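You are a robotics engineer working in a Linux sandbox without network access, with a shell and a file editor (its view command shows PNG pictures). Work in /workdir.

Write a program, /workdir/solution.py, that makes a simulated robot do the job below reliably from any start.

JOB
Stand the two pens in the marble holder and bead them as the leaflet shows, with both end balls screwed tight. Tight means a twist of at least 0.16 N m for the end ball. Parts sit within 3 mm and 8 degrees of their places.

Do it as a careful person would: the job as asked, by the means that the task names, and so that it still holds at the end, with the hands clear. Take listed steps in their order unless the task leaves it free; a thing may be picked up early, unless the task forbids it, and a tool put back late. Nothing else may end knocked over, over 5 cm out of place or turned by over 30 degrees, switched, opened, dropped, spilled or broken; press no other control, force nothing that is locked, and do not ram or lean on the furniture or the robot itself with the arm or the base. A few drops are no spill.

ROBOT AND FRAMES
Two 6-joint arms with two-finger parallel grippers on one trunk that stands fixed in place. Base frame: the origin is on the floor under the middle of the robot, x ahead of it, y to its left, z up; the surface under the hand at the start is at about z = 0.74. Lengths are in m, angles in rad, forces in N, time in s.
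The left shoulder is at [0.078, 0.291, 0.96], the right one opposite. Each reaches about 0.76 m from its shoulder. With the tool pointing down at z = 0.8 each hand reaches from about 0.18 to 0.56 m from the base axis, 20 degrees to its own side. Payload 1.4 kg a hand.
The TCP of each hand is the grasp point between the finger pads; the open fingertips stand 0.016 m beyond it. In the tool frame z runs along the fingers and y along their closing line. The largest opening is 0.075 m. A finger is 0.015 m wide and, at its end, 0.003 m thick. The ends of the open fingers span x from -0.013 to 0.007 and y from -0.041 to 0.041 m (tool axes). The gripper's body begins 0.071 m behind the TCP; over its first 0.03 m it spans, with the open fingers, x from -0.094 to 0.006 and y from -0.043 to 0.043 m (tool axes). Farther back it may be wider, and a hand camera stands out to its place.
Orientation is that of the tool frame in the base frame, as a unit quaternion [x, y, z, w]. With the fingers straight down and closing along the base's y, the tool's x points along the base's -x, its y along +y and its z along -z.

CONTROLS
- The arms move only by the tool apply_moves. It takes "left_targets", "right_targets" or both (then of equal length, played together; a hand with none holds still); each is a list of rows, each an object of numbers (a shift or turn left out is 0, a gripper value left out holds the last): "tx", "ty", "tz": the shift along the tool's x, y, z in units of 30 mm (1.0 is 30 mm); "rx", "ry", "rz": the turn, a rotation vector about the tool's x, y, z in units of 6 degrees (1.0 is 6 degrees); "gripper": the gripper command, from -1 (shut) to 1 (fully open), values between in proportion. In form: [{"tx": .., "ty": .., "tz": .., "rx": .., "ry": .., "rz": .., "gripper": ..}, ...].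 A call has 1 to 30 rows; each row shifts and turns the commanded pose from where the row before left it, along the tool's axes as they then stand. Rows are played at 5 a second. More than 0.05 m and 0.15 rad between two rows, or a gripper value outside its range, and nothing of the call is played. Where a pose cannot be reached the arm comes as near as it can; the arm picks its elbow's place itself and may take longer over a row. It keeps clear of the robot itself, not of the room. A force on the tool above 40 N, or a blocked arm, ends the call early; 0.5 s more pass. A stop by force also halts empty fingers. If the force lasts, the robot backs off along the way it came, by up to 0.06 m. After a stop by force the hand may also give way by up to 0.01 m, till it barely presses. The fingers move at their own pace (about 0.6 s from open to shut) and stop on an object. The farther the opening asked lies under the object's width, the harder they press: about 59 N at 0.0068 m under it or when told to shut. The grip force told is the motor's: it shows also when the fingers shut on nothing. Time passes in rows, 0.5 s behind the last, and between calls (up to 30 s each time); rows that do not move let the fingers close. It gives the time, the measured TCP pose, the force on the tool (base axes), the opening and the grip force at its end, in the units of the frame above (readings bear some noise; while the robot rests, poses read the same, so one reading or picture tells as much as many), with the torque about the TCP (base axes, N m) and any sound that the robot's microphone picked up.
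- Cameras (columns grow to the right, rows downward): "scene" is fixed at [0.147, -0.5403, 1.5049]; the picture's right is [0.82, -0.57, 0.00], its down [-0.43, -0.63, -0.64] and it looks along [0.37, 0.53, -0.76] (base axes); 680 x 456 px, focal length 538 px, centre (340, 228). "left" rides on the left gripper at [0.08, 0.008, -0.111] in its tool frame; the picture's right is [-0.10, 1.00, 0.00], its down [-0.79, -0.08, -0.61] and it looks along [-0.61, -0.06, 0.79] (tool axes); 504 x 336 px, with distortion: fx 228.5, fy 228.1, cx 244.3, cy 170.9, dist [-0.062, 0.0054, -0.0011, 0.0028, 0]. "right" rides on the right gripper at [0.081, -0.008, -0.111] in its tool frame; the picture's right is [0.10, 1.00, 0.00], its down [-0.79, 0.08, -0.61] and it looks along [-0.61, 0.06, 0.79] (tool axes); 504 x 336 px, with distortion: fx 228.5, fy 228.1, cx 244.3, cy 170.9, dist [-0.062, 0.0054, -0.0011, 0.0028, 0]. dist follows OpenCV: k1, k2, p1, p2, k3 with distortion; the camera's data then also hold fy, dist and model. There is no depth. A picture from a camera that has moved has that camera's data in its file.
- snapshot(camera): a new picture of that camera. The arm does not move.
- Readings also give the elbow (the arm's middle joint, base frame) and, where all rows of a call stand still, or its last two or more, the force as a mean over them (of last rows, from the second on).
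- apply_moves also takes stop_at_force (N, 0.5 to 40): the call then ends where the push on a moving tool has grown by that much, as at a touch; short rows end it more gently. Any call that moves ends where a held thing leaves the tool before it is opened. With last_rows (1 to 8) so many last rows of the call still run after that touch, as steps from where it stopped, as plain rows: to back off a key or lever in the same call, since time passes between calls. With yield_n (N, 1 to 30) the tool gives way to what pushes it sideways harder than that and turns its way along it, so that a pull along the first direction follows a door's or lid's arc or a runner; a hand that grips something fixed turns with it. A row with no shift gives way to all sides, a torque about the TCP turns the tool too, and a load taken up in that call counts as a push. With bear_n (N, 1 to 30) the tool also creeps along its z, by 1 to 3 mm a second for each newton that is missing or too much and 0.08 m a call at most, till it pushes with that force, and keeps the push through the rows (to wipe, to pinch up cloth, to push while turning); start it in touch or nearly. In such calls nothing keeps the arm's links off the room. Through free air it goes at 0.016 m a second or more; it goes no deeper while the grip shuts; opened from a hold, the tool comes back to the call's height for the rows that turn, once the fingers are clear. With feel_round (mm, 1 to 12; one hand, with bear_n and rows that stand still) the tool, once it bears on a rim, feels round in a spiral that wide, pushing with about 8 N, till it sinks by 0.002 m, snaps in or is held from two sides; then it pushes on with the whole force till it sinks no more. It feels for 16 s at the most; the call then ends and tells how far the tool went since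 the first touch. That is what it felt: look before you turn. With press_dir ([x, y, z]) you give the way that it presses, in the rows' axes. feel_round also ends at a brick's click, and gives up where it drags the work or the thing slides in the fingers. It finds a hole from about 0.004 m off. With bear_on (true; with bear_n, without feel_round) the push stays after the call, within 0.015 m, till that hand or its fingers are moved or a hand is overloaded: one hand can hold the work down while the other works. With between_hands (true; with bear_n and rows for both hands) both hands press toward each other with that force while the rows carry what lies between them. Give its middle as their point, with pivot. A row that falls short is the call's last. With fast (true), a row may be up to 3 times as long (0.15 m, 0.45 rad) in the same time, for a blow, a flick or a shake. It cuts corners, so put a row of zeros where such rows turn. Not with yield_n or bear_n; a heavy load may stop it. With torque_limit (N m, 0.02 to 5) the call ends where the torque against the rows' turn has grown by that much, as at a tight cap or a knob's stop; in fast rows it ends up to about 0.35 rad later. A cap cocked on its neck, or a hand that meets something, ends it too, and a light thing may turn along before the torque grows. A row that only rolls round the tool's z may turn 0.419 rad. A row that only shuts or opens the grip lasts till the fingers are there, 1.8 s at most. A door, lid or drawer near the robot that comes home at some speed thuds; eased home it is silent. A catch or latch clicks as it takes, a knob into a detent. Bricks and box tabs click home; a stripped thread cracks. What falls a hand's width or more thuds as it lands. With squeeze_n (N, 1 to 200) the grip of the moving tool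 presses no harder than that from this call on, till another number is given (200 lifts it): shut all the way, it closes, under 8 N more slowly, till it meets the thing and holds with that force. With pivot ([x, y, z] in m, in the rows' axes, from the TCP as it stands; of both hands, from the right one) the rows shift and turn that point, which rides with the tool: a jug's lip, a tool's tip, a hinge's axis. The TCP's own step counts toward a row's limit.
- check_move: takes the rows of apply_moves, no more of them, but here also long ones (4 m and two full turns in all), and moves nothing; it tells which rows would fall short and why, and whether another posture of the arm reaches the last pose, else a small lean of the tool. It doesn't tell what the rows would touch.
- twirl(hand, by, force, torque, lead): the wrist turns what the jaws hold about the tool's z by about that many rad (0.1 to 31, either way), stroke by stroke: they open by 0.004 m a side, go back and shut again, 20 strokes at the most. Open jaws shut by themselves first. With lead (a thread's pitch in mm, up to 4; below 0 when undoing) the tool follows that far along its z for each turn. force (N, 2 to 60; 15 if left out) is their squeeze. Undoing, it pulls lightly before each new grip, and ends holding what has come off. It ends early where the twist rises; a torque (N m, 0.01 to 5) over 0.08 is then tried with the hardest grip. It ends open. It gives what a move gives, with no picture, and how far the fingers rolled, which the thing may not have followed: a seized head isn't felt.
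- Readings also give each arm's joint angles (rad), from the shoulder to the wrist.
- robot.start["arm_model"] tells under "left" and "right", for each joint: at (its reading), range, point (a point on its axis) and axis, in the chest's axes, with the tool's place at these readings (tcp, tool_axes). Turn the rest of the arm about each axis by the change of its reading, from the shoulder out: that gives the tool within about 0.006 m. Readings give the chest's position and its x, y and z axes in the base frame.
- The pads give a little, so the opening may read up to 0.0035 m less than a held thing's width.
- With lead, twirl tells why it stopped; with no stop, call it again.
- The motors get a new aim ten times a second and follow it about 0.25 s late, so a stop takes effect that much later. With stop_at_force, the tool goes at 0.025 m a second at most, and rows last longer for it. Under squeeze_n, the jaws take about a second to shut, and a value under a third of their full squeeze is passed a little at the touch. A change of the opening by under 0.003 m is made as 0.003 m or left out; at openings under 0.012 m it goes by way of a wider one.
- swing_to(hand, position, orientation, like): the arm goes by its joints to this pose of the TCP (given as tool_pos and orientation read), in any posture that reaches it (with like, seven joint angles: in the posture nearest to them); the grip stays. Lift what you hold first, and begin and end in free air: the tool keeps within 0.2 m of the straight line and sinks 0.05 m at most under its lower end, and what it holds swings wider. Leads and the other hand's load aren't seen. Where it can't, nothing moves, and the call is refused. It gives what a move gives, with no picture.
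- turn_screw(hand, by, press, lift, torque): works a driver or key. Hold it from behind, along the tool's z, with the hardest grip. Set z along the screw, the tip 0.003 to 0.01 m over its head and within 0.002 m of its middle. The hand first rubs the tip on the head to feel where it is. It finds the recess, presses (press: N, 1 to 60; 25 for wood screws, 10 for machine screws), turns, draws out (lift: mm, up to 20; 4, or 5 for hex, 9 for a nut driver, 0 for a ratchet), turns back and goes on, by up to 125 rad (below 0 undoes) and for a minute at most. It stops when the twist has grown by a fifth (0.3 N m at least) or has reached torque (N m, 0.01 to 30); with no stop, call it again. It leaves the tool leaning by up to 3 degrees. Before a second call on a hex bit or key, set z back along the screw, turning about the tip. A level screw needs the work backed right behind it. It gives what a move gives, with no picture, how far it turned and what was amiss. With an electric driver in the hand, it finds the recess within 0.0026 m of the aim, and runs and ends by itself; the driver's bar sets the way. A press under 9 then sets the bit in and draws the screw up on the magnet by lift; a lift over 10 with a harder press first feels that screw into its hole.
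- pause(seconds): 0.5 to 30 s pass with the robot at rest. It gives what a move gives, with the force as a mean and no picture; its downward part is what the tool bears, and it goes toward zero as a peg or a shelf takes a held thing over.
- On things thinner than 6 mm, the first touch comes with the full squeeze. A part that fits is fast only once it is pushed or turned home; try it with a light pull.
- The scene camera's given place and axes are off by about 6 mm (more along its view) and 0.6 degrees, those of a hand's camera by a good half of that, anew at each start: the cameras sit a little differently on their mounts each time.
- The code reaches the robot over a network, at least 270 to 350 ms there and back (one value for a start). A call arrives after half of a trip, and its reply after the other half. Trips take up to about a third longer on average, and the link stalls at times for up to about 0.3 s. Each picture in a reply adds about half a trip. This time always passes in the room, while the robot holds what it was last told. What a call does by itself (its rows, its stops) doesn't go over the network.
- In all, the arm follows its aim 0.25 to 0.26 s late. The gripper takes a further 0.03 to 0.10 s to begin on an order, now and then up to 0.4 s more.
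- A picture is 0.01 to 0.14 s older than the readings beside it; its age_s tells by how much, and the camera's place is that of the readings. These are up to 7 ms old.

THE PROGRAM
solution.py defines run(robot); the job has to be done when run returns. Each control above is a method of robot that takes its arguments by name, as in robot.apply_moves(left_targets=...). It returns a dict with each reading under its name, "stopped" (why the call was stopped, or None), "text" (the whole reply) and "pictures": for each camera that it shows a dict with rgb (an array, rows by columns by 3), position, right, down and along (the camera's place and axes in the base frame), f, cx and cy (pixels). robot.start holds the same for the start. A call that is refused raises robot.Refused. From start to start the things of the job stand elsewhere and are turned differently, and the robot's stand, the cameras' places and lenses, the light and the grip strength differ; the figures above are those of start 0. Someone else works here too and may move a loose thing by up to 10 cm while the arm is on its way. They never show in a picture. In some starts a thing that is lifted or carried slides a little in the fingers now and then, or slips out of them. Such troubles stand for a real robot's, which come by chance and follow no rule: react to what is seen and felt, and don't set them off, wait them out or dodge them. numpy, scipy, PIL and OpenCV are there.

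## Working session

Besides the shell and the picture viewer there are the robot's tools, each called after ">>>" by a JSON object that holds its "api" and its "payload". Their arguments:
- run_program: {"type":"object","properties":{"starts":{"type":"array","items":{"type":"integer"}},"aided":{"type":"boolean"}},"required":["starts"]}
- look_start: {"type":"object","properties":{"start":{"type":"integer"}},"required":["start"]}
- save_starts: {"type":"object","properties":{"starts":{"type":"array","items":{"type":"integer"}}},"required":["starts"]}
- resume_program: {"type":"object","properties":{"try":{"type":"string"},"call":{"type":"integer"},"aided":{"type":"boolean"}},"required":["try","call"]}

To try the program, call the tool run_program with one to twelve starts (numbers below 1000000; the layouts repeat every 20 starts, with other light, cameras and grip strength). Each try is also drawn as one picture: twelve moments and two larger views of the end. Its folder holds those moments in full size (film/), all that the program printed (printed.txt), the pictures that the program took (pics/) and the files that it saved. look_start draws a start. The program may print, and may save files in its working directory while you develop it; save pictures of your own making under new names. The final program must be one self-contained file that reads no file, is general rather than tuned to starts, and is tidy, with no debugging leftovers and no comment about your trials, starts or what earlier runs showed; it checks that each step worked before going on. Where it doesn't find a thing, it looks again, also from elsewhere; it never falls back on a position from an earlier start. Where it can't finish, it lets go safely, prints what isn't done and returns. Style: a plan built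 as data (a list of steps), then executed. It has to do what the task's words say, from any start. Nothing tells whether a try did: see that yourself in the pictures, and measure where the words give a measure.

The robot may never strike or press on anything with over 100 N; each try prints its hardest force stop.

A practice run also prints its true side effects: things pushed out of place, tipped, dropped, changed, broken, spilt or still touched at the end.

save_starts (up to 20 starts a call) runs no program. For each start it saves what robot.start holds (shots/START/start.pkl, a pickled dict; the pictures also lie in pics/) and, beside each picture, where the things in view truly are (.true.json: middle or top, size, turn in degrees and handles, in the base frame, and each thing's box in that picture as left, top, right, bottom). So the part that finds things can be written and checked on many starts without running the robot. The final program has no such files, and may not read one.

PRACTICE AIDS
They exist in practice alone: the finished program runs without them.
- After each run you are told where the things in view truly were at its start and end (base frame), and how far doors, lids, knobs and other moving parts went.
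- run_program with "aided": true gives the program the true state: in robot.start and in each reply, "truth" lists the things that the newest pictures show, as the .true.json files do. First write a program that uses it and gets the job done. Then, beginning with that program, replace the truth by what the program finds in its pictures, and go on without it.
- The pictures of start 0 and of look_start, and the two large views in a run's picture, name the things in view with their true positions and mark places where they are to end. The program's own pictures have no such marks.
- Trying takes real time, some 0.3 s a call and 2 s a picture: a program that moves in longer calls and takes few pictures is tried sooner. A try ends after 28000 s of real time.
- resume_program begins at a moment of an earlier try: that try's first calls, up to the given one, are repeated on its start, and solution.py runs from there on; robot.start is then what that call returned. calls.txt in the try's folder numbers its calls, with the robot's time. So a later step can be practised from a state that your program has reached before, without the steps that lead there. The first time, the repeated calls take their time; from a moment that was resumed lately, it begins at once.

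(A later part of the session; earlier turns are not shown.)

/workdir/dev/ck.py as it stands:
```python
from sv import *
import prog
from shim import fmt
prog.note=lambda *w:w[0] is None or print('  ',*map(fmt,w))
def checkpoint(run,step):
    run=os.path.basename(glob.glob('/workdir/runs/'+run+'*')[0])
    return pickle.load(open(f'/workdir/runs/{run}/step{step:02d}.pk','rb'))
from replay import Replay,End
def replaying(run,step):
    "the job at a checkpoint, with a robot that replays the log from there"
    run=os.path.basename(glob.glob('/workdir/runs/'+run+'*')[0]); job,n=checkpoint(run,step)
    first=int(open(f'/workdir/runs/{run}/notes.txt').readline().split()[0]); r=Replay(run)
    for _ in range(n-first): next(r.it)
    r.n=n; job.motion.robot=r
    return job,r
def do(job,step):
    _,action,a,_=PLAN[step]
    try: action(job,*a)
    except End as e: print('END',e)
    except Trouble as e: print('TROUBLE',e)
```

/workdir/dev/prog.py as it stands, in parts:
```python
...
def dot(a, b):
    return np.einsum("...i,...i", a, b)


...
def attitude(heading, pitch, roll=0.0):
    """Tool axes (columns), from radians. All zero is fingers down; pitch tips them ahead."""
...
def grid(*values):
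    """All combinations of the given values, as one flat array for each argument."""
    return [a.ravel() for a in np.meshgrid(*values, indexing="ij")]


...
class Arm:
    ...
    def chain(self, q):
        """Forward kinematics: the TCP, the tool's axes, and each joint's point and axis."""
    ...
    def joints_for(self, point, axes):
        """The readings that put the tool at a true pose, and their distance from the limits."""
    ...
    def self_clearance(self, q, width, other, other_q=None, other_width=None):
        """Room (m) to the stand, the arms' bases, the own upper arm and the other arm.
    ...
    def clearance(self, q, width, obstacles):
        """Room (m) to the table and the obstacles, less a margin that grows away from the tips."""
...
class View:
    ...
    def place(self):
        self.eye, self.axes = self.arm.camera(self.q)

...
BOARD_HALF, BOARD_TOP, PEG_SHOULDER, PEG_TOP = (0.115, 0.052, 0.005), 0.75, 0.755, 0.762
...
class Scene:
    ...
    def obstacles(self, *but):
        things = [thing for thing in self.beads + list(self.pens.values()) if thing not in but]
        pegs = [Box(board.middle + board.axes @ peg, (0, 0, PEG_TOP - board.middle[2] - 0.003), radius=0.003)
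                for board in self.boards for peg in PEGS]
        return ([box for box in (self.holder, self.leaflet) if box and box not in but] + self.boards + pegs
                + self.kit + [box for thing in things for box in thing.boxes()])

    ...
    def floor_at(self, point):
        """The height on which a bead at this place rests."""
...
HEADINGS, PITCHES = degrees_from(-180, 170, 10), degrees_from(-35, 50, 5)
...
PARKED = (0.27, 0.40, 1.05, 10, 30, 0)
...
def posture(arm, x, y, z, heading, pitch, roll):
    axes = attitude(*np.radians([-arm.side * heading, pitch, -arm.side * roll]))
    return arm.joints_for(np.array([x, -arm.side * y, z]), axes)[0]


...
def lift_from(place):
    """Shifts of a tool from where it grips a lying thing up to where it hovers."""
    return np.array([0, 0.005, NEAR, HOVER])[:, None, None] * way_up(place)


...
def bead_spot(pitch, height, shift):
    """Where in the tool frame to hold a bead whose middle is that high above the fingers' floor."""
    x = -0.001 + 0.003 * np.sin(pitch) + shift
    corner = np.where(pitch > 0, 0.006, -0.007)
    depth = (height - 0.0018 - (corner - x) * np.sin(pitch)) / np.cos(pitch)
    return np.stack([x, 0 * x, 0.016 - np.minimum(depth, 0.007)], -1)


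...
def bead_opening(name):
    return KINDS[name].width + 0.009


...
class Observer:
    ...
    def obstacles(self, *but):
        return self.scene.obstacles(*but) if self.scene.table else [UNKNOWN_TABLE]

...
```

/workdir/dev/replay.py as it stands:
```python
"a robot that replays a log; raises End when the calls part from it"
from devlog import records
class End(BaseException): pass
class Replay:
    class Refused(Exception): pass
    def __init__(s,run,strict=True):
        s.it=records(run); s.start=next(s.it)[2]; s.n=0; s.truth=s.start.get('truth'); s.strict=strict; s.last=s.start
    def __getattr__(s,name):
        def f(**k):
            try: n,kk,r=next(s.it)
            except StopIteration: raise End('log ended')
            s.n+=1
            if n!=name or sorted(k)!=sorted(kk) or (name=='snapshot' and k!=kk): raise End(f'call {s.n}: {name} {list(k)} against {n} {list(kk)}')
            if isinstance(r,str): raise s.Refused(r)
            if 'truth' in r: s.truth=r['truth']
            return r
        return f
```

View /workdir/runs/051_start202/film/09_708s.png

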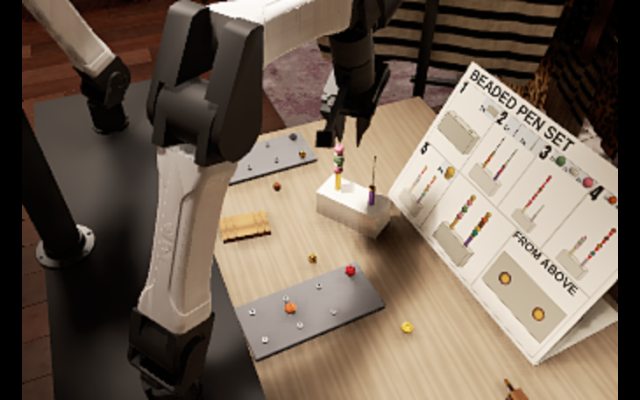

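```bash
cd /workdir/dev; cat > t101.py <<'E'
from ck import *
job,n=checkpoint('051_start202',12)
P=job.planner
bead=[b for b in job.scene.beads if b.name=='teal round'][0]
print(bead.middle*1e3)
for arm in job.arms:
    heading, index, shift = grid(HEADINGS, range(len(PITCHES)), [0, -0.0035, 0.0025])
    pitch=PITCHES[index]; axes=attitude(heading,pitch); place=bead.middle
    floor=job.scene.floor_at(place)
    spots = bead_spot(pitch, place[2] - (BOARD_TOP if floor == PEG_SHOULDER else floor), shift)
    pts=place - dot(axes, spots[:, None])
    q,slack=arm.joints_for(pts+lift_from(place),axes); s=slack.min(0)
    ok=np.flatnonzero((s>0.0)&(spots[:,2]<.0148))
    other=job.motion.other(arm)
    room=arm.clearance(q[:,ok],bead_opening(bead.name)+.001,job.scene.obstacles(bead))
    own=arm.self_clearance(q[:,ok],bead_opening(bead.name)+.001,other,posture(other,*PARKED))
    sc=np.minimum(np.minimum(room.min(0)-.0005,own.min(0)-.002),(s[ok]-.06)*.02)
    print(arm.name,len(ok))
    for i in np.argsort(-sc)[:14]:
        k=ok[i]; print('  ',np.degrees([heading[k],pitch[k]]).round(),shift[k],'slack',s[k].round(2),'room',room[:,i]*1e3,'own',own[:,i]*1e3,q[0,k])
    q0=arm.joints_for(place,attitude(0,0))[0]; print('read-true',(arm.chain(q0)[0]-place)*1e3)
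E
python3 t101.py; grep -h -A3 "teal round" ../runs/04*start1[246]2/notes.txt | grep -E "picked teal|examined teal|barred" | cut -c1-120
```

```text
[195.11 233.02 748.01]
left 1105
   [  0. -15.] -0.0035 slack 0.61 room [ 0.11  3.13 16.54 30.  ] own [17.6  20.19 14.37  9.38] [0.28 0.43 2.44 0.53 1.48 0.18]
   [  0. -25.] -0.0035 slack 0.58 room [ 0.08  1.9  17.35 30.  ] own [24.85 24.3  26.38 23.04] [0.25 0.59 2.28 0.7  1.45 0.13]
   [  0. -20.] -0.0035 slack 0.65 room [-0.02  2.51 16.94 30.  ] own [21.84 24.81 23.01 16.72] [0.26 0.51 2.36 0.62 1.46 0.16]
   [  0. -10.] -0.0035 slack 0.54 room [ 0.39  3.73 16.14 30.  ] own [12.7  13.36  7.07  1.11] [0.3  0.35 2.52 0.45 1.5  0.2 ]
   [  0. -30.] -0.0035 slack 0.51 room [-0.79  1.37 17.08 30.  ] own [24.28 23.86 26.08 28.24] [0.24 0.67 2.2  0.79 1.43 0.11]
   [10. -5.] -0.0035 slack 0.44 room [-1.08  3.72 14.69 30.  ] own [ 6.82 11.82 10.06  1.1 ] [0.27 0.26 2.61 0.36 1.52 0.36]
   [10. -5.] 0.0 slack 0.45 room [-1.29  2.41 13.89 30.  ] own [ 6.76 11.77 11.64  3.06] [0.27 0.27 2.6  0.36 1.52 0.35]
   [10. -5.] 0.0025 slack 0.46 room [-1.29 -0.06 13.75 30.  ] own [ 6.72 11.73 12.82  4.52] [0.26 0.27 2.59 0.36 1.52 0.35]
   [20. -5.] -0.0035 slack 0.42 room [-1.29  3.17 14.   30.  ] own [ 6.94 11.95 20.37 12.5 ] [0.23 0.24 2.64 0.34 1.51 0.49]
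   [20. -5.] 0.0 slack 0.43 room [-1.29 -0.14 13.75 30.  ] own [ 6.88 11.89 21.28 13.66] [0.22 0.25 2.62 0.35 1.51 0.48]
   [30. -5.] -0.0035 slack 0.39 room [-1.29  0.63 13.75 30.  ] own [ 7.03 12.04 20.47 25.4 ] [0.2  0.23 2.66 0.33 1.5  0.63]
   [30.  0.] -0.0035 slack 0.33 room [-0.81  0.09 13.58 30.  ] own [-0.02  5.   15.78 24.16] [0.25 0.16 2.72 0.27 1.56 0.68]
   [ 10. -10.] -0.0035 slack 0.51 room [-1.63  3.15 15.03 30.  ] own [12.83 17.84 13.05  7.54] [0.24 0.33 2.54 0.43 1.49 0.32]
   [20.  0.] -0.0035 slack 0.35 room [-0.81  2.59 13.75 30.  ] own [-0.13  4.89 20.69 10.4 ] [0.28 0.17 2.7  0.27 1.56 0.54]
read-true [6.15 3.84 1.89]
right 282
   [140.  45.] 0.0025 slack 0.4 room [-0.98  0.92 15.2  30.  ] own [ 0.6   2.3  10.05 18.91] [ 1.17  1.13  1.02  0.62  0.79 -1.15]
   [140.  50.] 0.0025 slack 0.48 room [-1.43  1.53 15.3  30.  ] own [ 5.48  7.84 12.98 19.3 ] [ 1.14  1.12  1.08  0.54  0.7  -1.14]
   [130.  50.] 0.0025 slack 0.62 room [-1.43 -0.93 15.26 30.  ] own [ 2.76  3.59 11.53 17.86] [ 1.16  1.02  1.33  0.23  0.77 -0.9 ]
   [140.  50.] 0.0 slack 0.48 room [-1.45 -1.34 15.24 30.  ] own [ 7.64 10.87 16.05 22.36] [ 1.14  1.12  1.09  0.55  0.7  -1.16]
   [140.  45.] 0.0 slack 0.41 room [-1.05 -1.66 15.19 30.  ] own [ 2.11  5.07 12.3  21.71] [ 1.16  1.13  1.03  0.62  0.79 -1.16]
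   [-40. -15.] -0.0035 slack 0.16 room [-2.48 -0.89 14.03 30.  ] own [ 2.53  3.33  6.04 13.5 ] [1.18 1.22 0.82 0.94 1.28 1.9 ]
   [120.  50.] 0.0025 slack 0.72 room [-2.46 -1.74 15.26 30.  ] own [-1.09 -0.15  8.4  16.52] [ 1.18  0.95  1.5  -0.02  0.88 -0.68]
   [130.  50.] 0.0 slack 0.62 room [-2.72 -1.76 15.24 30.  ] own [ 5.3   6.13 13.79 20.44] [ 1.15  1.01  1.34  0.23  0.77 -0.9 ]
   [-40. -15.] 0.0 slack 0.16 room [-2.91 -2.97 12.9  30.  ] own [ 5.86  6.65  9.36 16.73] [1.18 1.21 0.84 0.93 1.28 1.9 ]
   [130.  45.] 0.0 slack 0.68 room [-3.02 -1.81 15.19 30.  ] own [ 0.53  1.36 10.05 19.47] [ 1.17  1.02  1.26  0.34  0.85 -0.92]
   [-40. -20.] 0.0 slack 0.18 room [-3.19 -2.85 12.35 30.  ] own [12.73 13.56 16.38 22.69] [1.15 1.2  0.91 0.86 1.19 1.88]
   [-40. -20.] -0.0035 slack 0.17 room [-3.19 -0.44 14.15 30.  ] own [ 9.77 10.6  13.41 19.73] [1.16 1.2  0.9  0.86 1.19 1.89]
   [130.  45.] 0.0025 slack 0.67 room [-0.98 -1.42 15.19 30.  ] own [-1.8  -0.97  8.34 17.11] [ 1.18  1.03  1.25  0.34  0.85 -0.92]
   [-40. -25.] -0.0035 slack 0.19 room [-3.96 -0.01 12.62 30.  ] own [ 9.73 10.55 13.36 19.66] [1.13 1.19 0.96 0.8  1.11 1.87]
read-true [-10.76  -4.01  12.66]
51 113 examined teal round [0.195 0.235 0.748] [0 0 1] 0.141 2
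51 113 barred teal round True
64 135 picked teal round left [-5.6 0 9.4] 16.2
350 623 examined teal round [0.342 -0.017 0.748] [0 0 1] 0.114 2
379 687 examined teal round [0.331 0.08 0.748] [0 0 1] 0.153 2
392 713 picked teal round right [-0.2 0 10.8] 16.2
330 622 examined teal round [0.197 0.233 0.748] [0 0 1] 0.156 2
338 642 examined teal round [0.196 0.234 0.748] [0 0 1] 0.189 2
352 666 picked teal round left [-5.1 0 10] 16.2
364 692 examined teal round [0.34 -0.02 0.747] [0 0 1] 0.17 2
381 726 picked teal round right [-0 0 12.3] 16.2
466 728 examined teal round [0.196 0.235 0.748] [0 0 1] 0.179 2
475 752 examined teal round [0.195 0.235 0.748] [0 0 1] 0.191 2
488 775 picked teal round left [-5 0 10.1] 16.5
502 807 examined teal round [0.342 -0.022 0.747] [0 0 1] 0.163 2
514 828 picked teal round right [0.3 0 12.6] 17
```

```bash
cd /workdir; sed -n '/CHECKPOINT 16/,$p' runs/051_start201/notes.txt | grep -vE " (rod|hand|bead|line up|before|through|stroke|room|track|hardship|pull) " | cut -c1-150; echo; sed -n '/CHECKPOINT 16/,$p' runs/051_start218/notes.txt | grep -vE " (rod|hand|bead|line up|before|through|stroke|room|track|hardship|pull) " | cut -c1-150 | head -40
```

```text
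507 863 CHECKPOINT 16 cpu 55
507 863 STEP thread gold end ball 5
519 898 examined end ball [0.373 -0.053 0.747] [0.005 1 0.021] -0.126 4
534 928 picked end ball right [1.2 0 13] 13.4
537 937 stopped stopped in row 7 (right hand): the force on the tool changed by as much as was asked; the commanded pose now lies on the row's line, a
552 976 examined end ball [0.398 0.116 0.747] [0.648 0.761 0.021] -0.11 4
569 1013 picked end ball right [-0 -0 12] 13.7
585 1048 examined end ball [0.319 0.02 0.747] [0.897 0.441 0.021] -0.147 4
599 1075 width 17.6
600 1077 STEP thread gold end ball 5
609 1097 examined end ball [0.251 0.33 0.75] [0 0 1] 0.0828 2
622 1119 picked end ball left [-0.2 0 8.5] 13.4
622 1119 watched 0.422 0.00122 -10.1 1
631 1138 stopped stopped in row 2 (left hand): the force on the tool changed by as much as was asked; the commanded pose now lies on the row's line, a
632 1139 stopped stopped in row 1 (left hand): the force on the tool changed by as much as was asked; the commanded pose now lies on the row's line, a
632 1139 lowered 3.21 [-1.9 2.1 -0.9] [-0 -0.3 -12.8]
636 1144 stopped stopped in row 3 (left hand): the force on the tool changed by as much as was asked; the commanded pose now lies on the row's line, a
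642 1150 confirm right [1 1 1 1 1 1 1] False
642 1150 CHECKPOINT 17 cpu 86
642 1150 STEP tighten gold
652 1171 ball at [444.1 53.6 912.9] [2.4 -1.7 -0.6]
657 1184 barrel 0.173 0.548
665 1194 holding 10.1 [-0.7 -1.7 0.2]
677 1212 ball at [443.3 55 912.4] [-0.8 1.3 -0.5]
804 1556 stopped stopped in row 5 (left hand): the torque grew by the amount asked; the commanded pose is now the measured one
810 1564 stopped stopped in row 4 (left hand): the torque grew by the amount asked; the commanded pose is now the measured one
815 1572 stopped stopped in row 4 (left hand): the torque grew by the amount asked; the commanded pose is now the measured one
823 1591 CHECKPOINT 18 cpu 89
823 1591 STEP thread purple end ball 4
833 1614 beads [('end ball', [40.6, 54.3, 161.6])]
840 1632 beads [('end ball', [1.6, 11.3, 16.2])]
850 1661 examined end ball [0.343 0.035 0.747] [0.843 0.536 -0.039] -0.123 4
864 1697 width 17.4
865 1698 STEP thread purple end ball 4
877 1725 beads [('end ball', [4.7, 18.2, 32.1])]
886 1748 examined end ball [0.326 0.022 0.747] [0.868 0.496 0.021] -0.116 4
899 1775 width 17.6
900 1777 STEP thread purple end ball 4
912 1801 beads [('end ball', [4.4, 22.1, 23.2])]
921 1824 examined end ball [0.338 0.025 0.747] [-0.781 -0.547 -0.302] -0.0881 4
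934 1852 picked end ball left [-0.3 -0 12.6] 13.4
950 1890 examined end ball [0.285 0.022 0.748] [0.924 -0.381 0.021] -0.0794 4
964 1924 width 17.6
965 1926 STEP thread purple end ball 4
977 1951 beads [('end ball', [2.6, 15.9, 30.3])]
986 1975 examined end ball [0.297 0.016 0.747] [-0.751 0.587 -0.302] -0.071 4
999 2009 picked end ball right [-0.2 0 12.1] 16.2
1015 2044 examined end ball [0.302 -0.222 0.747] [0.673 0.675 -0.302] -0.0646 4
1028 2076 picked end ball right [-1 -0 11.2] 16.2
1044 2114 examined end ball [0.279 -0.018 0.747] [0.638 0.708 -0.302] -0.0795 4
1057 2149 picked end ball right [-0.2 -0 11.9] 16
1073 2184 examined end ball [0.341 0.02 0.747] [0.909 0.402 -0.109] -0.0794 4
1086 2217 picked end ball right [-0.3 -0 12.3] 16.2
1092 2229 PRINT Trouble: the end ball will not stand upright.
1092 2229 STEP thread purple end ball 4
1106 2265 examined end ball [0.321 0.02 0.748] [0.733 0.609 -0.302] -0.0851 4
1120 2300 picked end ball left [0.2 -0 11.7] 13.4
1136 2337 examined end ball [0.298 0.036 0.748] [0.977 -0.21 0.021] -0.111 4
1149 2370 picked end ball left [0.1 -0 12] 16
1165 2404 examined end ball [0.303 0.022 0.747] [0.759 -0.65 0.021] -0.122 4
1180 2440 width 17.4
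1181 2441 STEP thread purple end ball 4
1193 2466 beads [('end ball', [4.7, 19.3, 25.7])]
1202 2489 examined end ball [0.321 0.007 0.747] [-0.823 0.567 0.021] -0.0905 4
1214 2511 picked end ball left [1.6 -0 13.5] 13.4
1226 2536 examined end ball [0.343 0.003 0.751] [0 0 1] 0.0358 2
1239 2562 picked end ball right [0.3 0 9.1] 13.7
1239 2562 watched 0.415 0.00266 60 4
1250 2578 stopped stopped in row 2 (right hand): the force on the tool changed by as much as was asked; the commanded pose now lies on the row's line,
1251 2579 stopped stopped in row 1 (right hand): the force on the tool changed by as much as was asked; the commanded pose now lies on the row's line,
1252 2580 stopped stopped in row 1 (right hand): the force on the tool changed by as much as was asked; the commanded pose now lies on the row's line,
1252 2580 lowered 2.52 [-2.8 -2.8 -0.7] [-0 0.5 -13.5]
1256 2585 stopped stopped in row 3 (right hand): the force on the tool changed by as much as was asked; the commanded pose now lies on the row's line,
1261 2590 confirm left [0.867 0.933 1 1 1 1] False
1261 2590 CHECKPOINT 19 cpu 228
1261 2590 STEP tighten purple
1272 2616 ball at [434.5 -17.4 913] [1.1 -4.1 -0.5]
1277 2628 barrel 0.269 0.607
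1282 2635 holding 10.1 [0.6 -1.3 2.4]
1294 2650 ball at [432 -16.2 913.7] [-2.5 1.2 0.7]
1454 3044 stopped stopped in row 6 (left hand): the torque grew by the amount asked; the commanded pose is now the measured one
1459 3051 stopped stopped in row 3 (left hand): the torque grew by the amount asked; the commanded pose is now the measured one
1464 3057 stopped stopped in row 3 (left hand): the torque grew by the amount asked; the commanded pose is now the measured one
1472 3075 CHECKPOINT 20 cpu 232
1472 3075 STEP inspect
1476 3080 confirm left [1 1 0.933 0.933 1 1 0.933] False
1477 3080 confirm left [0.667 1 1 1 1 0.933] False
1479 3087 PRINT Both pens stand beaded in the holder, with their end balls tight.
1479 3087 END cpu 232

559 970 CHECKPOINT 16 cpu 53
559 970 STEP thread gold end ball 5
566 990 examined end ball [0.32 -0.101 0.751] [0 0 1] 0.0453 2
579 1016 picked end ball right [0.3 -0 8.8] 13.5
579 1016 watched 0.189 0.0101 70 4
594 1039 stopped stopped in row 3 (right hand): the force on the tool changed by as much as was asked; the commanded pose now lies on the row's line, 
594 1039 lowered 4.89 [-4.1 -2.6 -0.7] [-0.9 1.5 -11.1]
596 1041 again 2.27 [-3.9 -1.4 5.9] [1.2 1.5 -13.7]
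600 1046 stopped stopped in row 2 (right hand): the force on the tool changed by as much as was asked; the commanded pose now lies on the row's line, 
604 1050 confirm left [1 1 1 1 1 1 1] False
604 1050 CHECKPOINT 17 cpu 56
604 1050 STEP tighten gold
615 1074 ball at [510.1 -22 913] [2 1.7 -0.5]
620 1086 barrel 2.32 0.576
628 1096 holding 10 [-0.4 -1.1 -0.6]
633 1101 trimmed -1 19
641 1112 ball at [508.6 -20.8 913.8] [-1.5 1.2 0.7]
642 1114 stopped stopped in row 2 (left hand): the force on the tool changed by as much as was asked; the commanded pose now lies on the row's line, a
643 1116 stopped stopped in row 5 (left hand): the force on the tool changed by as much as was asked; the commanded pose now lies on the row's line, a
644 1118 stopped stopped in row 2 (left hand): the force on the tool changed by as much as was asked; the commanded pose now lies on the row's line, a
796 1499 stopped stopped in row 13 (left hand): the torque grew by the amount asked; the commanded pose is now the measured one
803 1508 stopped stopped in row 3 (left hand): the torque grew by the amount asked; the commanded pose is now the measured one
808 1515 stopped stopped in row 3 (left hand): the torque grew by the amount asked; the commanded pose is now the measured one
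814 1522 stopped stopped in row 3 (left hand): the torque grew by the amount asked; the commanded pose is now the measured one
822 1540 CHECKPOINT 18 cpu 59
822 1540 STEP thread purple end ball 4
833 1567 examined end ball [0.478 0.202 0.748] [0.031 0.977 -0.21] -0.115 4
846 1600 picked end ball left [-0.2 0 11.9] 13.4
850 1614 stopped stopped in row 4 (left hand): the force on the tool changed by as much as was asked; the commanded pose now lies on the row's line, a
851 1615 stopped stopped in row 2 (left hand): the force on the tool changed by as much as was asked; the commanded pose now lies on the row's line, a
864 1641 examined end ball [0.395 -0.094 0.747] [0.73 -0.683 0.021] -0.121 4
876 1670 picked end ball right [0.2 0 11.2] 13.5
891 1697 examined end ball [0.381 -0.297 0.747] [0.999 0.04 -0.012] -0.113 4
903 1723 width 17.6
904 1724 STEP thread purple end ball 4
915 1747 beads [('end ball', [7.3, 18.1, 28.1])]
923 1763 examined end ball [0.405 -0.296 0.747] [-0.998 -0.062 0.021] -0.113 4
936 1786 picked end ball right [1.4 0 13.8] 13.3
948 1812 examined end ball [0.343 -0.101 0.751] [0 0 1] 0.0277 2
960 1831 picked end ball right [0.5 0 8.5] 13.4
```

```bash
cd /workdir; cat src/p6_look.py
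```

```text
# ----------------------------------------------------------------------------------------------
# Looking
# ----------------------------------------------------------------------------------------------


class Observer:
    """Takes pictures, and keeps the calibration and the scene up to date with them."""

    def __init__(self, robot):
        self.motion = Motion(robot)
        self.arms = self.motion.arms
        self.calibration = Calibration(self.arms)
        self.scene = Scene(self.calibration)
        self.planner = Planner(self.motion, self.scene)
        self.last_seen = HANDY

    def obstacles(self, *but):
        return self.scene.obstacles(*but) if self.scene.table else [UNKNOWN_TABLE]

    def route(self, arm, q):
        """A path to a posture that, if it can, also stays out of where a moved thing may be."""
        path = self.motion.route(arm, q, self.obstacles(), self.scene.keep_out) if self.scene.keep_out else None
        return self.motion.route(arm, q, self.obstacles()) if path is None else path

    def go(self, arm, q, pace=FAST):
        path = self.route(arm, q)
        if path is None:
            raise Trouble(f"the {arm.name} arm has no clear way")
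        self.motion.follow(arm, path, pace)

    def park(self, arm):
        q = posture(arm, *PARKED)
        if np.abs(q - arm.q).max() > 0.08:
            self.go(arm, q)

    def park_both(self):
        """Park the upper hand first. If the other one is in its way, park that one first."""
        upper, lower = sorted(self.arms, key=lambda arm: -arm.pose()[0][2])
        with suppress(Trouble):
            self.park(upper)
        self.park(lower)
        self.park(upper)

    def open_wide(self, arm):
        if arm.width < FULLY_OPEN - 0.005 and not len(arm.load):
            self.motion.grip(arm, FULLY_OPEN)

    def snap(self, arm):
        picture = self.motion.call("snapshot", camera=arm.name)["pictures"][arm.name]
        arm.note_mount(picture)
        self.calibration.views.append(View(arm, self.motion.other(arm), picture))
        return self.calibration.views[-1]

    def look(self, arm, *but):
        """Take a picture and refine the calibration with the lying beads that it shows."""
        view = self.snap(arm)
        for bead in self.scene.beads:
            if bead not in but:
                self.scene.sight(view, bead, 0.004)
        self.calibration.adjust()
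        return view

    def look_at(self, target, distance, elevation=1.0, earlier=(), *but):
        """A picture of a place from above, from another side than the earlier pictures."""
        ways = [unit(view.eye - target) for view in earlier]
        for arm, q in self.planner.outlooks(target, distance, elevation, ways, self.scene.screens(*but)):
            self.park(self.motion.other(arm))
            path = self.route(arm, q)
            if path is not None:
                with suppress(FallsShort):
                    self.motion.follow(arm, path, FAST)
                self.open_wide(arm)
                return self.look(arm, *but)
        raise Trouble("no camera can be brought to look there")

    def survey(self):
        """Look over the table with both cameras, calibrate the arms and find what is there."""
        self.park_both()
        views = []
        for arm in self.arms:
            own = []
            for pose in SURVEY:
                self.go(arm, posture(arm, *pose))
                own.append(self.snap(arm))
            self.park(arm)
            views += own
        self.make_sense_of(views)

    def make_sense_of(self, views):
        scene, calibration = self.scene, self.calibration
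        for arm in self.arms:
            own = [view for view in views if view.arm is arm]
            arm.error[:] = 0
            arm.error[LENS_SHIFT] = arm.expected_error[LENS_SHIFT] = fit_mount(own)
            for view in own:
                view.place()
            arm.table_tone += table_tone(own)
        scene.pens, calibration.marks = {}, []
        calibration.bootstrap(views)
        for _ in range(2):
            scene.beads, calibration.marks = [], []
            scene.find_holder(views)
            scene.find_furnishing(views)
            for name in PEN_TONES:
                if name not in scene.pens:
                    scene.find_pen(name, views)
            scene.find_beads(views, [name for name, kind in KINDS.items() for _ in range(kind.wanted)])
            miss = calibration.adjust(4)
        for bead in sorted(scene.beads, key=lambda bead: -len(bead.mark.sightings)):
            if bead in scene.beads:
                scene.drop_doubles(bead)
        note("survey", miss, len(scene.beads), [len(bead.mark.sightings) for bead in scene.beads])
        if miss > 1.5 or len(scene.beads) < 8:
            scene.table = None
            raise Trouble("the pictures of the table do not agree")

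    def tidy_up(self):
        for view in self.calibration.views:
            view.forget()

    def look_round(self, target, distance, count, *but):
        views = []
        for _ in range(count):
            views.append(self.look_at(target, distance, 1.0, views, *but))
        return views

    def search(self, near, find):
        """Look round a place, then over the whole table, till find(views, area) has a result to give."""
        everywhere = np.stack(grid([0.3, 0.5], [-0.28, -0.06, 0.16, 0.34], [TABLE]), -1)
        for place in [near] + sorted(everywhere, key=lambda place: norm(place - near)):
            self.tidy_up()
            try:
                views = self.look_round(np.r_[place[:2], TABLE], 0.3, 3)
            except Trouble:
                continue
            found = find(views, place[:2] + np.array([[-0.17], [0.17]]))
            if found:
                return found
        raise Trouble("it is nowhere to be seen")

    def check_holder(self):
        """Look where the holder is, keeping clear of wherever it may be. Tells if it has been moved."""
        scene, old = self.scene, self.scene.holder
        tall = any(pen.hole for pen in scene.pens.values())
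        scene.keep_out = [Box(old.middle, (0.12, 0.09, 0.14 if tall else 0.02), old.axes, 0.02)
                          if old else UNKNOWN_TABLE]
        try:
            pose = scene.track_holder(self.look_at(old.middle + HOLDER_HALF[2] * UP, 0.26), 0.39) if old else None
            if pose is None:
                self.search(old.middle if old else HANDY, scene.find_holder)
            else:
                scene.set_holder(pose)
        finally:
            scene.keep_out = []
        return not old or np.abs(scene.holder.distance(old.corners())).max() > 0.005

    def confirm(self, pen, camera):
        """Whether a pen is seen standing with its newest part, by this camera or else from elsewhere."""
        views = [self.snap(camera)]
        while True:
            screens = self.scene.screens(pen)
            shares = pen_tints(views[-1], pen, screens)
            bare = bool(pen.beads) and pen.beads[-1] != "end ball" and bead_lead(views[-1], pen, screens) < 0.16
            note("confirm", views[-1].arm.name, shares, bare)
            if shares[-1] > 0.6 and np.nanmean(shares) > 0.6 and not bare:
                return True
            if len(views) == 4:
                return False
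            if len(views) == 1:
                self.check_holder()
            views.append(self.look_at(pen.at(pen.stack_top()), 0.2, 0.4, views, pen))

    def locate_pen(self, name):
        """Look closely at a lying pen, and search for it if it is not where it was."""
        scene = self.scene
        near = scene.pens[name].at(-0.02) if name in scene.pens else self.last_seen
        for _ in range(3):
            if name in scene.pens:
                near = scene.pens[name].at(-0.02)
                views = self.look_round(near, 0.22, 2)
                if scene.find_pen(name, views, near[:2] + np.array([[-0.08], [0.08]]), scene.pens.pop(name).axis):
                    return scene.pens[name]
            self.search(near, lambda views, area: scene.find_pen(name, views, area))
        raise Trouble(f"the {name} pen cannot be made out")

    def examine(self, bead):
        """Look closely at a lying bead for its place and its axis. False if it is not there."""
        scene, views, fit = self.scene, [], None
        bead.mark = scene.new_mark(bead.middle)
        for elevation in (1.15, 0.7, 1.3, 0.9):
            views.append(self.look_at(bead.middle, 0.18, elevation, views, bead))
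            if scene.sight(views[-1], bead, 0.008):
                self.calibration.adjust()
            if len(views) - len(bead.mark.sightings) > 1:
                break
            fit = scene.fit_axis(bead, views) if len(bead.mark.sightings) > 1 else None
            if fit and fit[2] > 0.02:
                break
        if not fit:
            return False
        bead.mark.sightings.clear()
        bead.mark, bead.axis = scene.new_mark(fit[0]), fit[1]
        for view in views:
            scene.sight(view, bead, 0.002)
        scene.drop_doubles(bead)
        self.calibration.adjust()
        note("examined", bead.name, bead.middle, bead.axis, fit[2], len(views))
        return True

    def locate_bead(self, name, wanted_at):
        """The lying bead of this kind nearest to a place, closely looked at. It is searched for if need be."""
        scene = self.scene
        bead = min((bead for bead in scene.beads if bead.name == name),
                   key=lambda bead: norm(bead.middle - wanted_at), default=None)
        if bead:
            if self.examine(bead):
                return bead
            scene.beads.remove(bead)
            self.last_seen = bead.middle
        return self.search_bead(name)

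    def search_bead(self, name):
        """Search for a bead of this kind that is not among the known ones."""
        scene = self.scene
        scene.decoys = []
        for _ in range(4):
            bead, = self.search(self.last_seen, lambda views, area: scene.find_beads(views, [name], area))
            if self.examine(bead):
                return bead
            scene.beads.remove(bead)
            scene.decoys += bead.boxes()
        raise Trouble(f"the {name} cannot be made out")
```

```bash
cd /workdir; sed -n 1,330p src/p4_scene.py
```

```text
# ----------------------------------------------------------------------------------------------
# The things on the table
# ----------------------------------------------------------------------------------------------

@dataclass
class Kind:
    """A kind of bead: its profile (height and radius in mm, about its middle) and its tone."""
    profile: list
    tone: tuple
    wanted: int
    mirrored: bool = True

    def __post_init__(self):
        self.profile = np.array(self.profile + [(-h, r) for h, r in self.profile] * self.mirrored) / 1000
        self.foot, self.width = -self.profile[:, 0].min(), 2 * self.profile[:, 1].max() + 0.0006
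        self.height = np.ptp(self.profile[:, 0])

    def rest_height(self, axis):
        """How high above the floor the middle lies when the axis points this way."""
        rise = axis[..., 2:]
        return (np.sqrt(np.maximum(1 - rise**2, 0)) * (self.profile[:, 1] + 0.0003)
                - rise * self.profile[:, 0]).max(-1)


ROUND = [(8, 4), (6, 6.4), (3, 8.4), (0, 8.7)]
HEXAGON = [(8, 4.3), (3, 9.1)]
DISC = [(4, 6.3), (2, 8.2), (0, 8.4)]
BALL = [(7.2 * np.sin(a), 7.2 * np.cos(a)) for a in degrees_from(-15, 90, 15)] + [(-10.5, 3.7)]
KINDS = {
    "pink round": Kind(ROUND, (0.28, 0.22, 0.01), 2),
    "white disc": Kind(DISC, (-0.10, 0.14, 0.17), 2),
    "green melon": Kind([(8, 4), (6, 7.2), (3, 9.2), (0, 9.6)], (-0.25, -0.16, -0.02), 1),
    "teal round": Kind(ROUND, (-0.81, 0.03, -0.14), 1),
    "yellow hexagon": Kind(HEXAGON, (0.07, -0.59, 0.01), 1),
    "brown barrel": Kind([(8, 5.4), (4, 7.1), (0, 7.6)], (0.34, -0.29, -0.26), 1),
    "orange hexagon": Kind(HEXAGON, (0.40, -0.39, -0.07), 1),
    "end ball": Kind(BALL, (0.19, -0.47, -0.17), 2, mirrored=False),
    "red hexagon": Kind(HEXAGON, (1.08, 0.19, -0.26), 1),
    "blue round": Kind(ROUND, (-0.34, 0.51, -0.17), 1),
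    "black disc": Kind(DISC, (0.0, 0.10, -0.35), 1),
}
SPARES = ("red hexagon", "blue round", "black disc")
WHITE, GREY = ((-0.12, 0.16, 0.10), (0.09, 0.10, 0.10)), ((-0.12, 0.24, -0.10), (0.09, 0.12, 0.12))
STEEL, MARBLE_LIGHTNESS = np.array([-0.5, 0.87, 0.0]), 0.1
PEN_TONES = {"gold": ((0.15, -0.55, -0.12), (0.14, 0.18, 0.25)),
             "purple": ((0.22, 0.52, -0.13), (0.2, 0.2, 0.25))}

HOLDER_HALF, HOLDER_TOP, HOLE_OFFSET, HOLE_RADIUS = (0.065, 0.03, 0.028), 0.796, 0.035, 0.006
BOARD_HALF, BOARD_TOP, PEG_SHOULDER, PEG_TOP = (0.115, 0.052, 0.005), 0.75, 0.755, 0.762
PEGS = np.stack(grid([-0.09, -0.03, 0.03, 0.09], [-0.028, 0.028], [0.0]), -1)
LEAFLET_HALF, LEAFLET_LEAN = (0.002, 0.21, 0.15), np.radians(26.5)
REST_HEIGHT, KIT_HEIGHT, KIT_BEGINS = 0.015, 0.07, -0.3
OVERLAP = 0.013

# Along a pen, from its middle towards the rod's end.
PEN_TIP, CONE_END, COLLAR, ROD_END = -0.081, -0.067, 0.009, 0.081
BALL_LOOSE, BALL_TIGHT, THREAD_TURNS = 0.0865, 0.0835, 6.0
BARREL_RADIUS, ROD_RADIUS = 0.0055, 0.0015
ON_REST, ON_TABLE, STANDING = 0.758, TABLE + BARREL_RADIUS, 0.827
HOLE_DEPTH = HOLDER_TOP - STANDING - PEN_TIP


@dataclass(eq=False)
class Bead:
    """A loose bead or end ball. Its axis runs through the hole; a ball's points away from the collar."""
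    name: str
    mark: Mark
    axis: np.ndarray = field(default_factory=UP.copy)

    @property
    def kind(self):
        return KINDS[self.name]

    @property
    def middle(self):
        return self.mark.place

    def boxes(self):
        return [Box(self.middle, (0, 0, 0), radius=self.kind.width / 2)]


@dataclass(eq=False)
class Pen:
    """A pen. Its axis points to the rod's end; once it stands, it has a hole and takes beads."""
    name: str
    middle: np.ndarray
    axis: np.ndarray
    hole: int = None
    beads: list = field(default_factory=list)
    turns: float = 0.0

    def at(self, along):
        return self.middle + along * self.axis

    def stack_top(self):
        return COLLAR + sum(KINDS[name].height for name in self.beads if name != "end ball")

    def seats(self):
        """How far along the pen the middle of each of its beads lies."""
        kinds = [KINDS[name] for name in self.beads]
        middles = COLLAR + np.cumsum([kind.height for kind in kinds]) - [kind.foot for kind in kinds]
        ball = np.interp(self.turns, [0, THREAD_TURNS], [BALL_LOOSE, BALL_TIGHT])
        return [ball if name == "end ball" else middle for name, middle in zip(self.beads, middles)]

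    def lowering(self, name):
        """How far past the rod's end a bead's foot is brought before it is let go."""
        return 0.005 if name == "end ball" else min(0.028, ROD_END - self.stack_top() - 0.003)

    def boxes(self):
        parts = [(PEN_TIP + 0.005, COLLAR - 0.003, BARREL_RADIUS), (COLLAR, ROD_END, 0.003)]
        parts += [(COLLAR + 0.008, self.stack_top() - 0.006, 0.0105)] * bool(self.beads)
        parts += [(ROD_END, ROD_END + 0.006, 0.009)] * ("end ball" in self.beads)
        return [Box(self.at((low + high) / 2), (0, 0, abs(high - low) / 2), frame_along(self.axis), radius)
                for low, high, radius in parts]

    def stations(self):
        """Where along the pen its outline can be seen, with the radius there."""
        first = HOLDER_TOP - STANDING if self.hole else PEN_TIP
        along = np.arange(first + 0.002, (COLLAR if "end ball" in self.beads else ROD_END) - 0.001, 0.002)
        along = along[(along < COLLAR - 0.001) | (along > self.stack_top() + 0.002)]
        radius = np.interp(along, [PEN_TIP, CONE_END, COLLAR, COLLAR + 0.0001],
                           [0.001, BARREL_RADIUS, BARREL_RADIUS, ROD_RADIUS])
        return (np.r_[along, np.add.outer(self.seats(), [-0.001, 0, 0.001]).ravel()],
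                np.r_[radius, np.repeat([KINDS[name].profile[:, 1].max() for name in self.beads], 3)])


def pen_outline(stations, middles, axes, eye):
    """Points and normals of a pen's outline, for one or many poses."""
    along, radius = (np.tile(values, 2)[:, None] for values in stations)
    side = unit(np.cross(axes, eye - middles))[..., None, :] * np.repeat([1, -1], len(along) // 2)[:, None]
    return middles[..., None, :] + along * axes[..., None, :] + radius * side, side


def rectangle_outline(half_x, half_y, height):
    points = [[x, y, height] for y in (half_y, -half_y) for x in np.linspace(-0.9, 0.9, 14) * half_x]
    points += [[x, y, height] for x in (half_x, -half_x) for y in np.linspace(-0.8, 0.8, 7) * half_y]
    return np.array(points), np.repeat([[0, 1, 0], [0, -1, 0], [1, 0, 0], [-1, 0, 0]], [14, 14, 7, 7], 0)


def placed(*outlines):
    """A function that gives the points and normals of outlines for poses (x, y and yaw)."""
    points, normals = (np.vstack(part) for part in zip(*outlines))

    def at_poses(poses, _eye):
        axes = np.swapaxes(turn(poses[..., 2:] * UP), -1, -2)
        return (poses * [1, 1, 0])[..., None, :] + points @ axes, normals @ axes
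    return at_poses


HOLDER_OUTLINE = placed(rectangle_outline(*HOLDER_HALF[:2], HOLDER_TOP), *(
    (HOLE_RADIUS * circle(12) + [x, 0, HOLDER_TOP], circle(12)) for x in (HOLE_OFFSET, -HOLE_OFFSET)))
BOARD_OUTLINE = placed(rectangle_outline(*BOARD_HALF[:2], BOARD_TOP))
LEAFLET_OUTLINE = placed(
    (np.linspace([0, -0.2, TABLE], [0, 0.2, TABLE], 40), np.tile([-1, 0, 0], (40, 1))),
    *((np.linspace([0, y, TABLE], [0.1 * np.tan(LEAFLET_LEAN), y, TABLE + 0.1], 10), np.tile([0, y, 0], (10, 1)))
      for y in (LEAFLET_HALF[1], -LEAFLET_HALF[1])))


def fit_outline(views, outline, start, steps, screens=(), first=2, paired=False):
    """The pose at which outline(poses, eye) fits the pictures best, and how well it does."""
    shown = [(view, view.shows(outline(np.array(start), view.eye)[0], screens)) for view in views]
    shown = [(view, seen) for view, seen in shown if seen.mean() > 0.2]
    if not shown:
        return np.array(start), 0.0
    best = start
    for gap, scale, reach in ((1.5, 1.0, first), (1.0, 0.3, 2)):
        best, fit = climb(lambda poses: sum(edge_score(view, *outline(poses, view.eye), gap, seen, paired)
                                            for view, seen in shown), best, np.multiply(steps, scale), 2, reach)
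    return best, fit / sum(seen.mean() for _, seen in shown)


def box_round(patch, height):
    """The smallest box of a given height that stands on the table round a patch of points."""
    middle, size, angle = cv2.minAreaRect(patch)
    return Box(np.r_[middle, TABLE], np.r_[np.divide(size, 2), height], turn(np.radians(angle) * UP))


def tone_miss(tones, kind):
    """How unlike a kind these tones are, in standard deviations."""
    spread = np.r_[0.05 + 0.12 * np.abs(kind.tone[:2]), 0.06]
    return norm((tones - kind.tone) / spread)


class Scene:
    """What is where, as far as the pictures have shown it."""

    def __init__(self, calibration):
        self.calibration = calibration
        self.holder = self.leaflet = self.table = None
        self.boards, self.kit, self.beads, self.pens = [], [], [], {}
        self.decoys, self.keep_out = [], []

    def holder_pose(self):
        return np.r_[self.holder.middle[:2], heading_of(self.holder.axes[:, 0])]

    def hole(self, side):
        return self.holder.middle + self.holder.axes @ [side * HOLE_OFFSET, 0, HOLDER_HALF[2]]

    def set_holder(self, pose):
        """Put the holder, and with it the pens that stand in it, at x, y and yaw."""
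        self.holder = Box(np.r_[pose[:2], HOLDER_TOP - HOLDER_HALF[2]], HOLDER_HALF, turn(pose[2] * UP))
        for pen in self.pens.values():
            if pen.hole:
                pen.middle, pen.axis = self.hole(pen.hole) + (STANDING - HOLDER_TOP) * UP, UP.copy()

    def obstacles(self, *but):
        things = [thing for thing in self.beads + list(self.pens.values()) if thing not in but]
        pegs = [Box(board.middle + board.axes @ peg, (0, 0, PEG_TOP - board.middle[2] - 0.003), radius=0.003)
                for board in self.boards for peg in PEGS]
        return ([box for box in (self.holder, self.leaflet) if box and box not in but] + self.boards + pegs
                + self.kit + [box for thing in things for box in thing.boxes()])

    @contextmanager
    def without(self, bead):
        """The scene as it will be once a bead has been picked up."""
        beads, self.beads = self.beads, [other for other in self.beads if other is not bead]
        try:
            yield
        finally:
            self.beads = beads

    @contextmanager
    def holder_at(self, pose, finished=False):
        """The scene as it will be with the holder at this pose, and with both pens beaded if finished."""
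        holder, pens = self.holder, self.pens
        self.pens = {name: replace(pen) for name, pen in pens.items()}
        for name, hole in zip(PEN_TONES, (1, -1)) if finished else ():
            self.pens[name] = Pen(name, UP, UP, hole, ["pink round"] * 4 + ["end ball"])
        self.set_holder(pose)
        try:
            yield
        finally:
            self.holder, self.pens = holder, pens

    def needed_beads(self):
        return [bead for bead in self.beads if bead.name not in SPARES]

    def drop_doubles(self, bead):
        """Forget the beads that would overlap this one."""
        for other in list(self.beads):
            if other is not bead and norm(other.middle - bead.middle) < OVERLAP:
                note("double", other.name, "of", bead.name)
                self.beads.remove(other)
                other.mark.sightings.clear()

    def screens(self, *but):
        """The boxes that may hide something lying on the table."""
        return [box for box in (ROBOT_STAND, self.holder, self.leaflet) if box] + [
            box for pen in self.pens.values() if pen.hole and pen not in but for box in pen.boxes()]

    def floor_at(self, point):
        """The height on which a bead at this place rests."""
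        if self.holder and self.holder.distance(np.r_[point[:2], self.holder.middle[2]]) < 0:
            return HOLDER_TOP
        for board in self.boards:
            local = (point - board.middle) @ board.axes * [1, 1, 0]
            if (np.abs(local) - BOARD_HALF < 0.004).all():
                return PEG_SHOULDER if norm(PEGS - local).min() < 0.008 else BOARD_TOP
        return TABLE

    def find_holder(self, views, area=WORK_AREA):
        """Look for the holder's white top with its two dark holes."""
        points = area_grid(HOLDER_TOP, area)
        tones = tone_map(views, points)
        dent = np.clip(tones[..., 2] - cv2.medianBlur(np.ascontiguousarray(tones[..., 2]), 5)
                       + tones[..., 2] - cv2.GaussianBlur(tones[..., 2], (0, 0), 5), -0.2, 0)
        template = frame_template(*HOLDER_HALF[:2], 0.005) + [(1, 0, 0, *HOLDER_HALF[:2])] + [
            (-0.5, x, 0, 0.004, 0.004) for x in (HOLE_OFFSET, -HOLE_OFFSET)]
        yaws = degrees_from(-90, 85, 5) + (self.holder_pose()[2] if self.holder else 0)
        starts = [np.r_[place[:2], yaw] for place, yaw, _ in matches(
            likeness(tones, *WHITE) + 4 * dent, points, template, yaws, 4)]
        starts += [self.holder_pose()] if self.holder else []
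        fits = [fit_outline(views, HOLDER_OUTLINE, start, [0.002, 0.002, 0.03]) for start in starts]
        pose, fit = max(fits, key=lambda fit: fit[1])
        note("holder", pose, *[f[1] for f in fits])
        if fit > 0.25:
            self.set_holder(pose)
        return fit > 0.25

    def track_holder(self, view, least=0.27):
        """Where a picture shows the holder, or None if it does not fit that well near where it was."""
        start = self.holder_pose()
        screens = [box for pen in self.pens.values() if pen.hole for box in pen.boxes()[1:]]
        pose, fit = fit_outline([view], HOLDER_OUTLINE, start, [0.0012, 0.0012, 0.015], screens, 3)
        note("track", (pose - start) * 1e3, fit)
        return pose if fit > least else None

    def find_furnishing(self, views):
        """The leaflet, the boards, the table's edge and other kit: what is only to be avoided."""
        points = area_grid(BOARD_TOP)
        tones = tone_map(views, points, self.screens())
        template = [(1, 0.012, 0, 0.012, 0.21), (-1, -0.012, 0, 0.012, 0.21),
                    (-0.3, 0.01, 0.235, 0.01, 0.015), (-0.3, 0.01, -0.235, 0.01, 0.015)]
        foot, yaw, score = matches(likeness(tones, *WHITE), points, template, degrees_from(-45, 45, 1.5))[0]
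        if score > 0.25:
            pose = fit_outline(views, LEAFLET_OUTLINE, np.r_[foot[:2] + 0.01 * level(yaw)[:2], yaw],
                               [0.002, 0.004, 0.01], self.screens(), 3)[0]
            axes = turn(pose[2] * UP) @ turn([0, LEAFLET_LEAN, 0])
            self.leaflet = Box(np.r_[pose[:2], TABLE] + axes @ (LEAFLET_HALF * np.array([1, 0, 1])),
                               LEAFLET_HALF, axes)
        self.find_boards(views, tones, points)
        wood = (norm(tones[..., :2]) < 0.08) & (tones[..., 2] > -0.2) & tones.any(-1)
        self.table = box_round(np.vstack(patches(smoothed(wood, cv2.MORPH_OPEN, 7), points, 0.006)), 0.1)
        coloured = (norm(tones[..., :2]) > 0.16) & (norm(tones[..., :2] - GREY[0][:2]) > 0.2)
        coloured &= self.on_table(points, 0.01) & (self.leaflet_gap(points) > 0.03)
        for board in self.boards:
            coloured &= board.distance(points) > 0.002
        coloured = smoothed(smoothed(coloured, cv2.MORPH_OPEN, 3), cv2.MORPH_CLOSE, 5)
        self.kit = [box_round(patch, KIT_HEIGHT) for patch in patches(coloured, points, 0.0015)
                    if patch[:, 1].min() < KIT_BEGINS]
        self.kit += [box_round(patch, REST_HEIGHT) for patch in patches(
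            smoothed(coloured, cv2.MORPH_OPEN, 13), points, 0.0015) if patch[:, 1].min() > KIT_BEGINS]

    def find_boards(self, views, tones, points):
        self.boards = []
        for place, yaw, score in matches(likeness(tones, *GREY), points, frame_template(*BOARD_HALF[:2], 0.005),
                                         degrees_from(-90, 88, 2), 6):
            if score > 0.2 and len(self.boards) < 2 and all(b.distance(place) > 0.05 for b in self.boards):
                pose = fit_outline(views, BOARD_OUTLINE, np.r_[place[:2], yaw], [0.002, 0.002, 0.02],
                                   self.screens(), 3)[0]
                self.boards.append(Box(np.r_[pose[:2], BOARD_TOP - BOARD_HALF[2]], BOARD_HALF, turn(pose[2] * UP)))

    def on_table(self, points, margin):
        return self.table.distance(points) < -margin

    def leaflet_gap(self, points):
        """How far in front of the leaflet, or beside it, the points lie."""
        if not self.leaflet:
```

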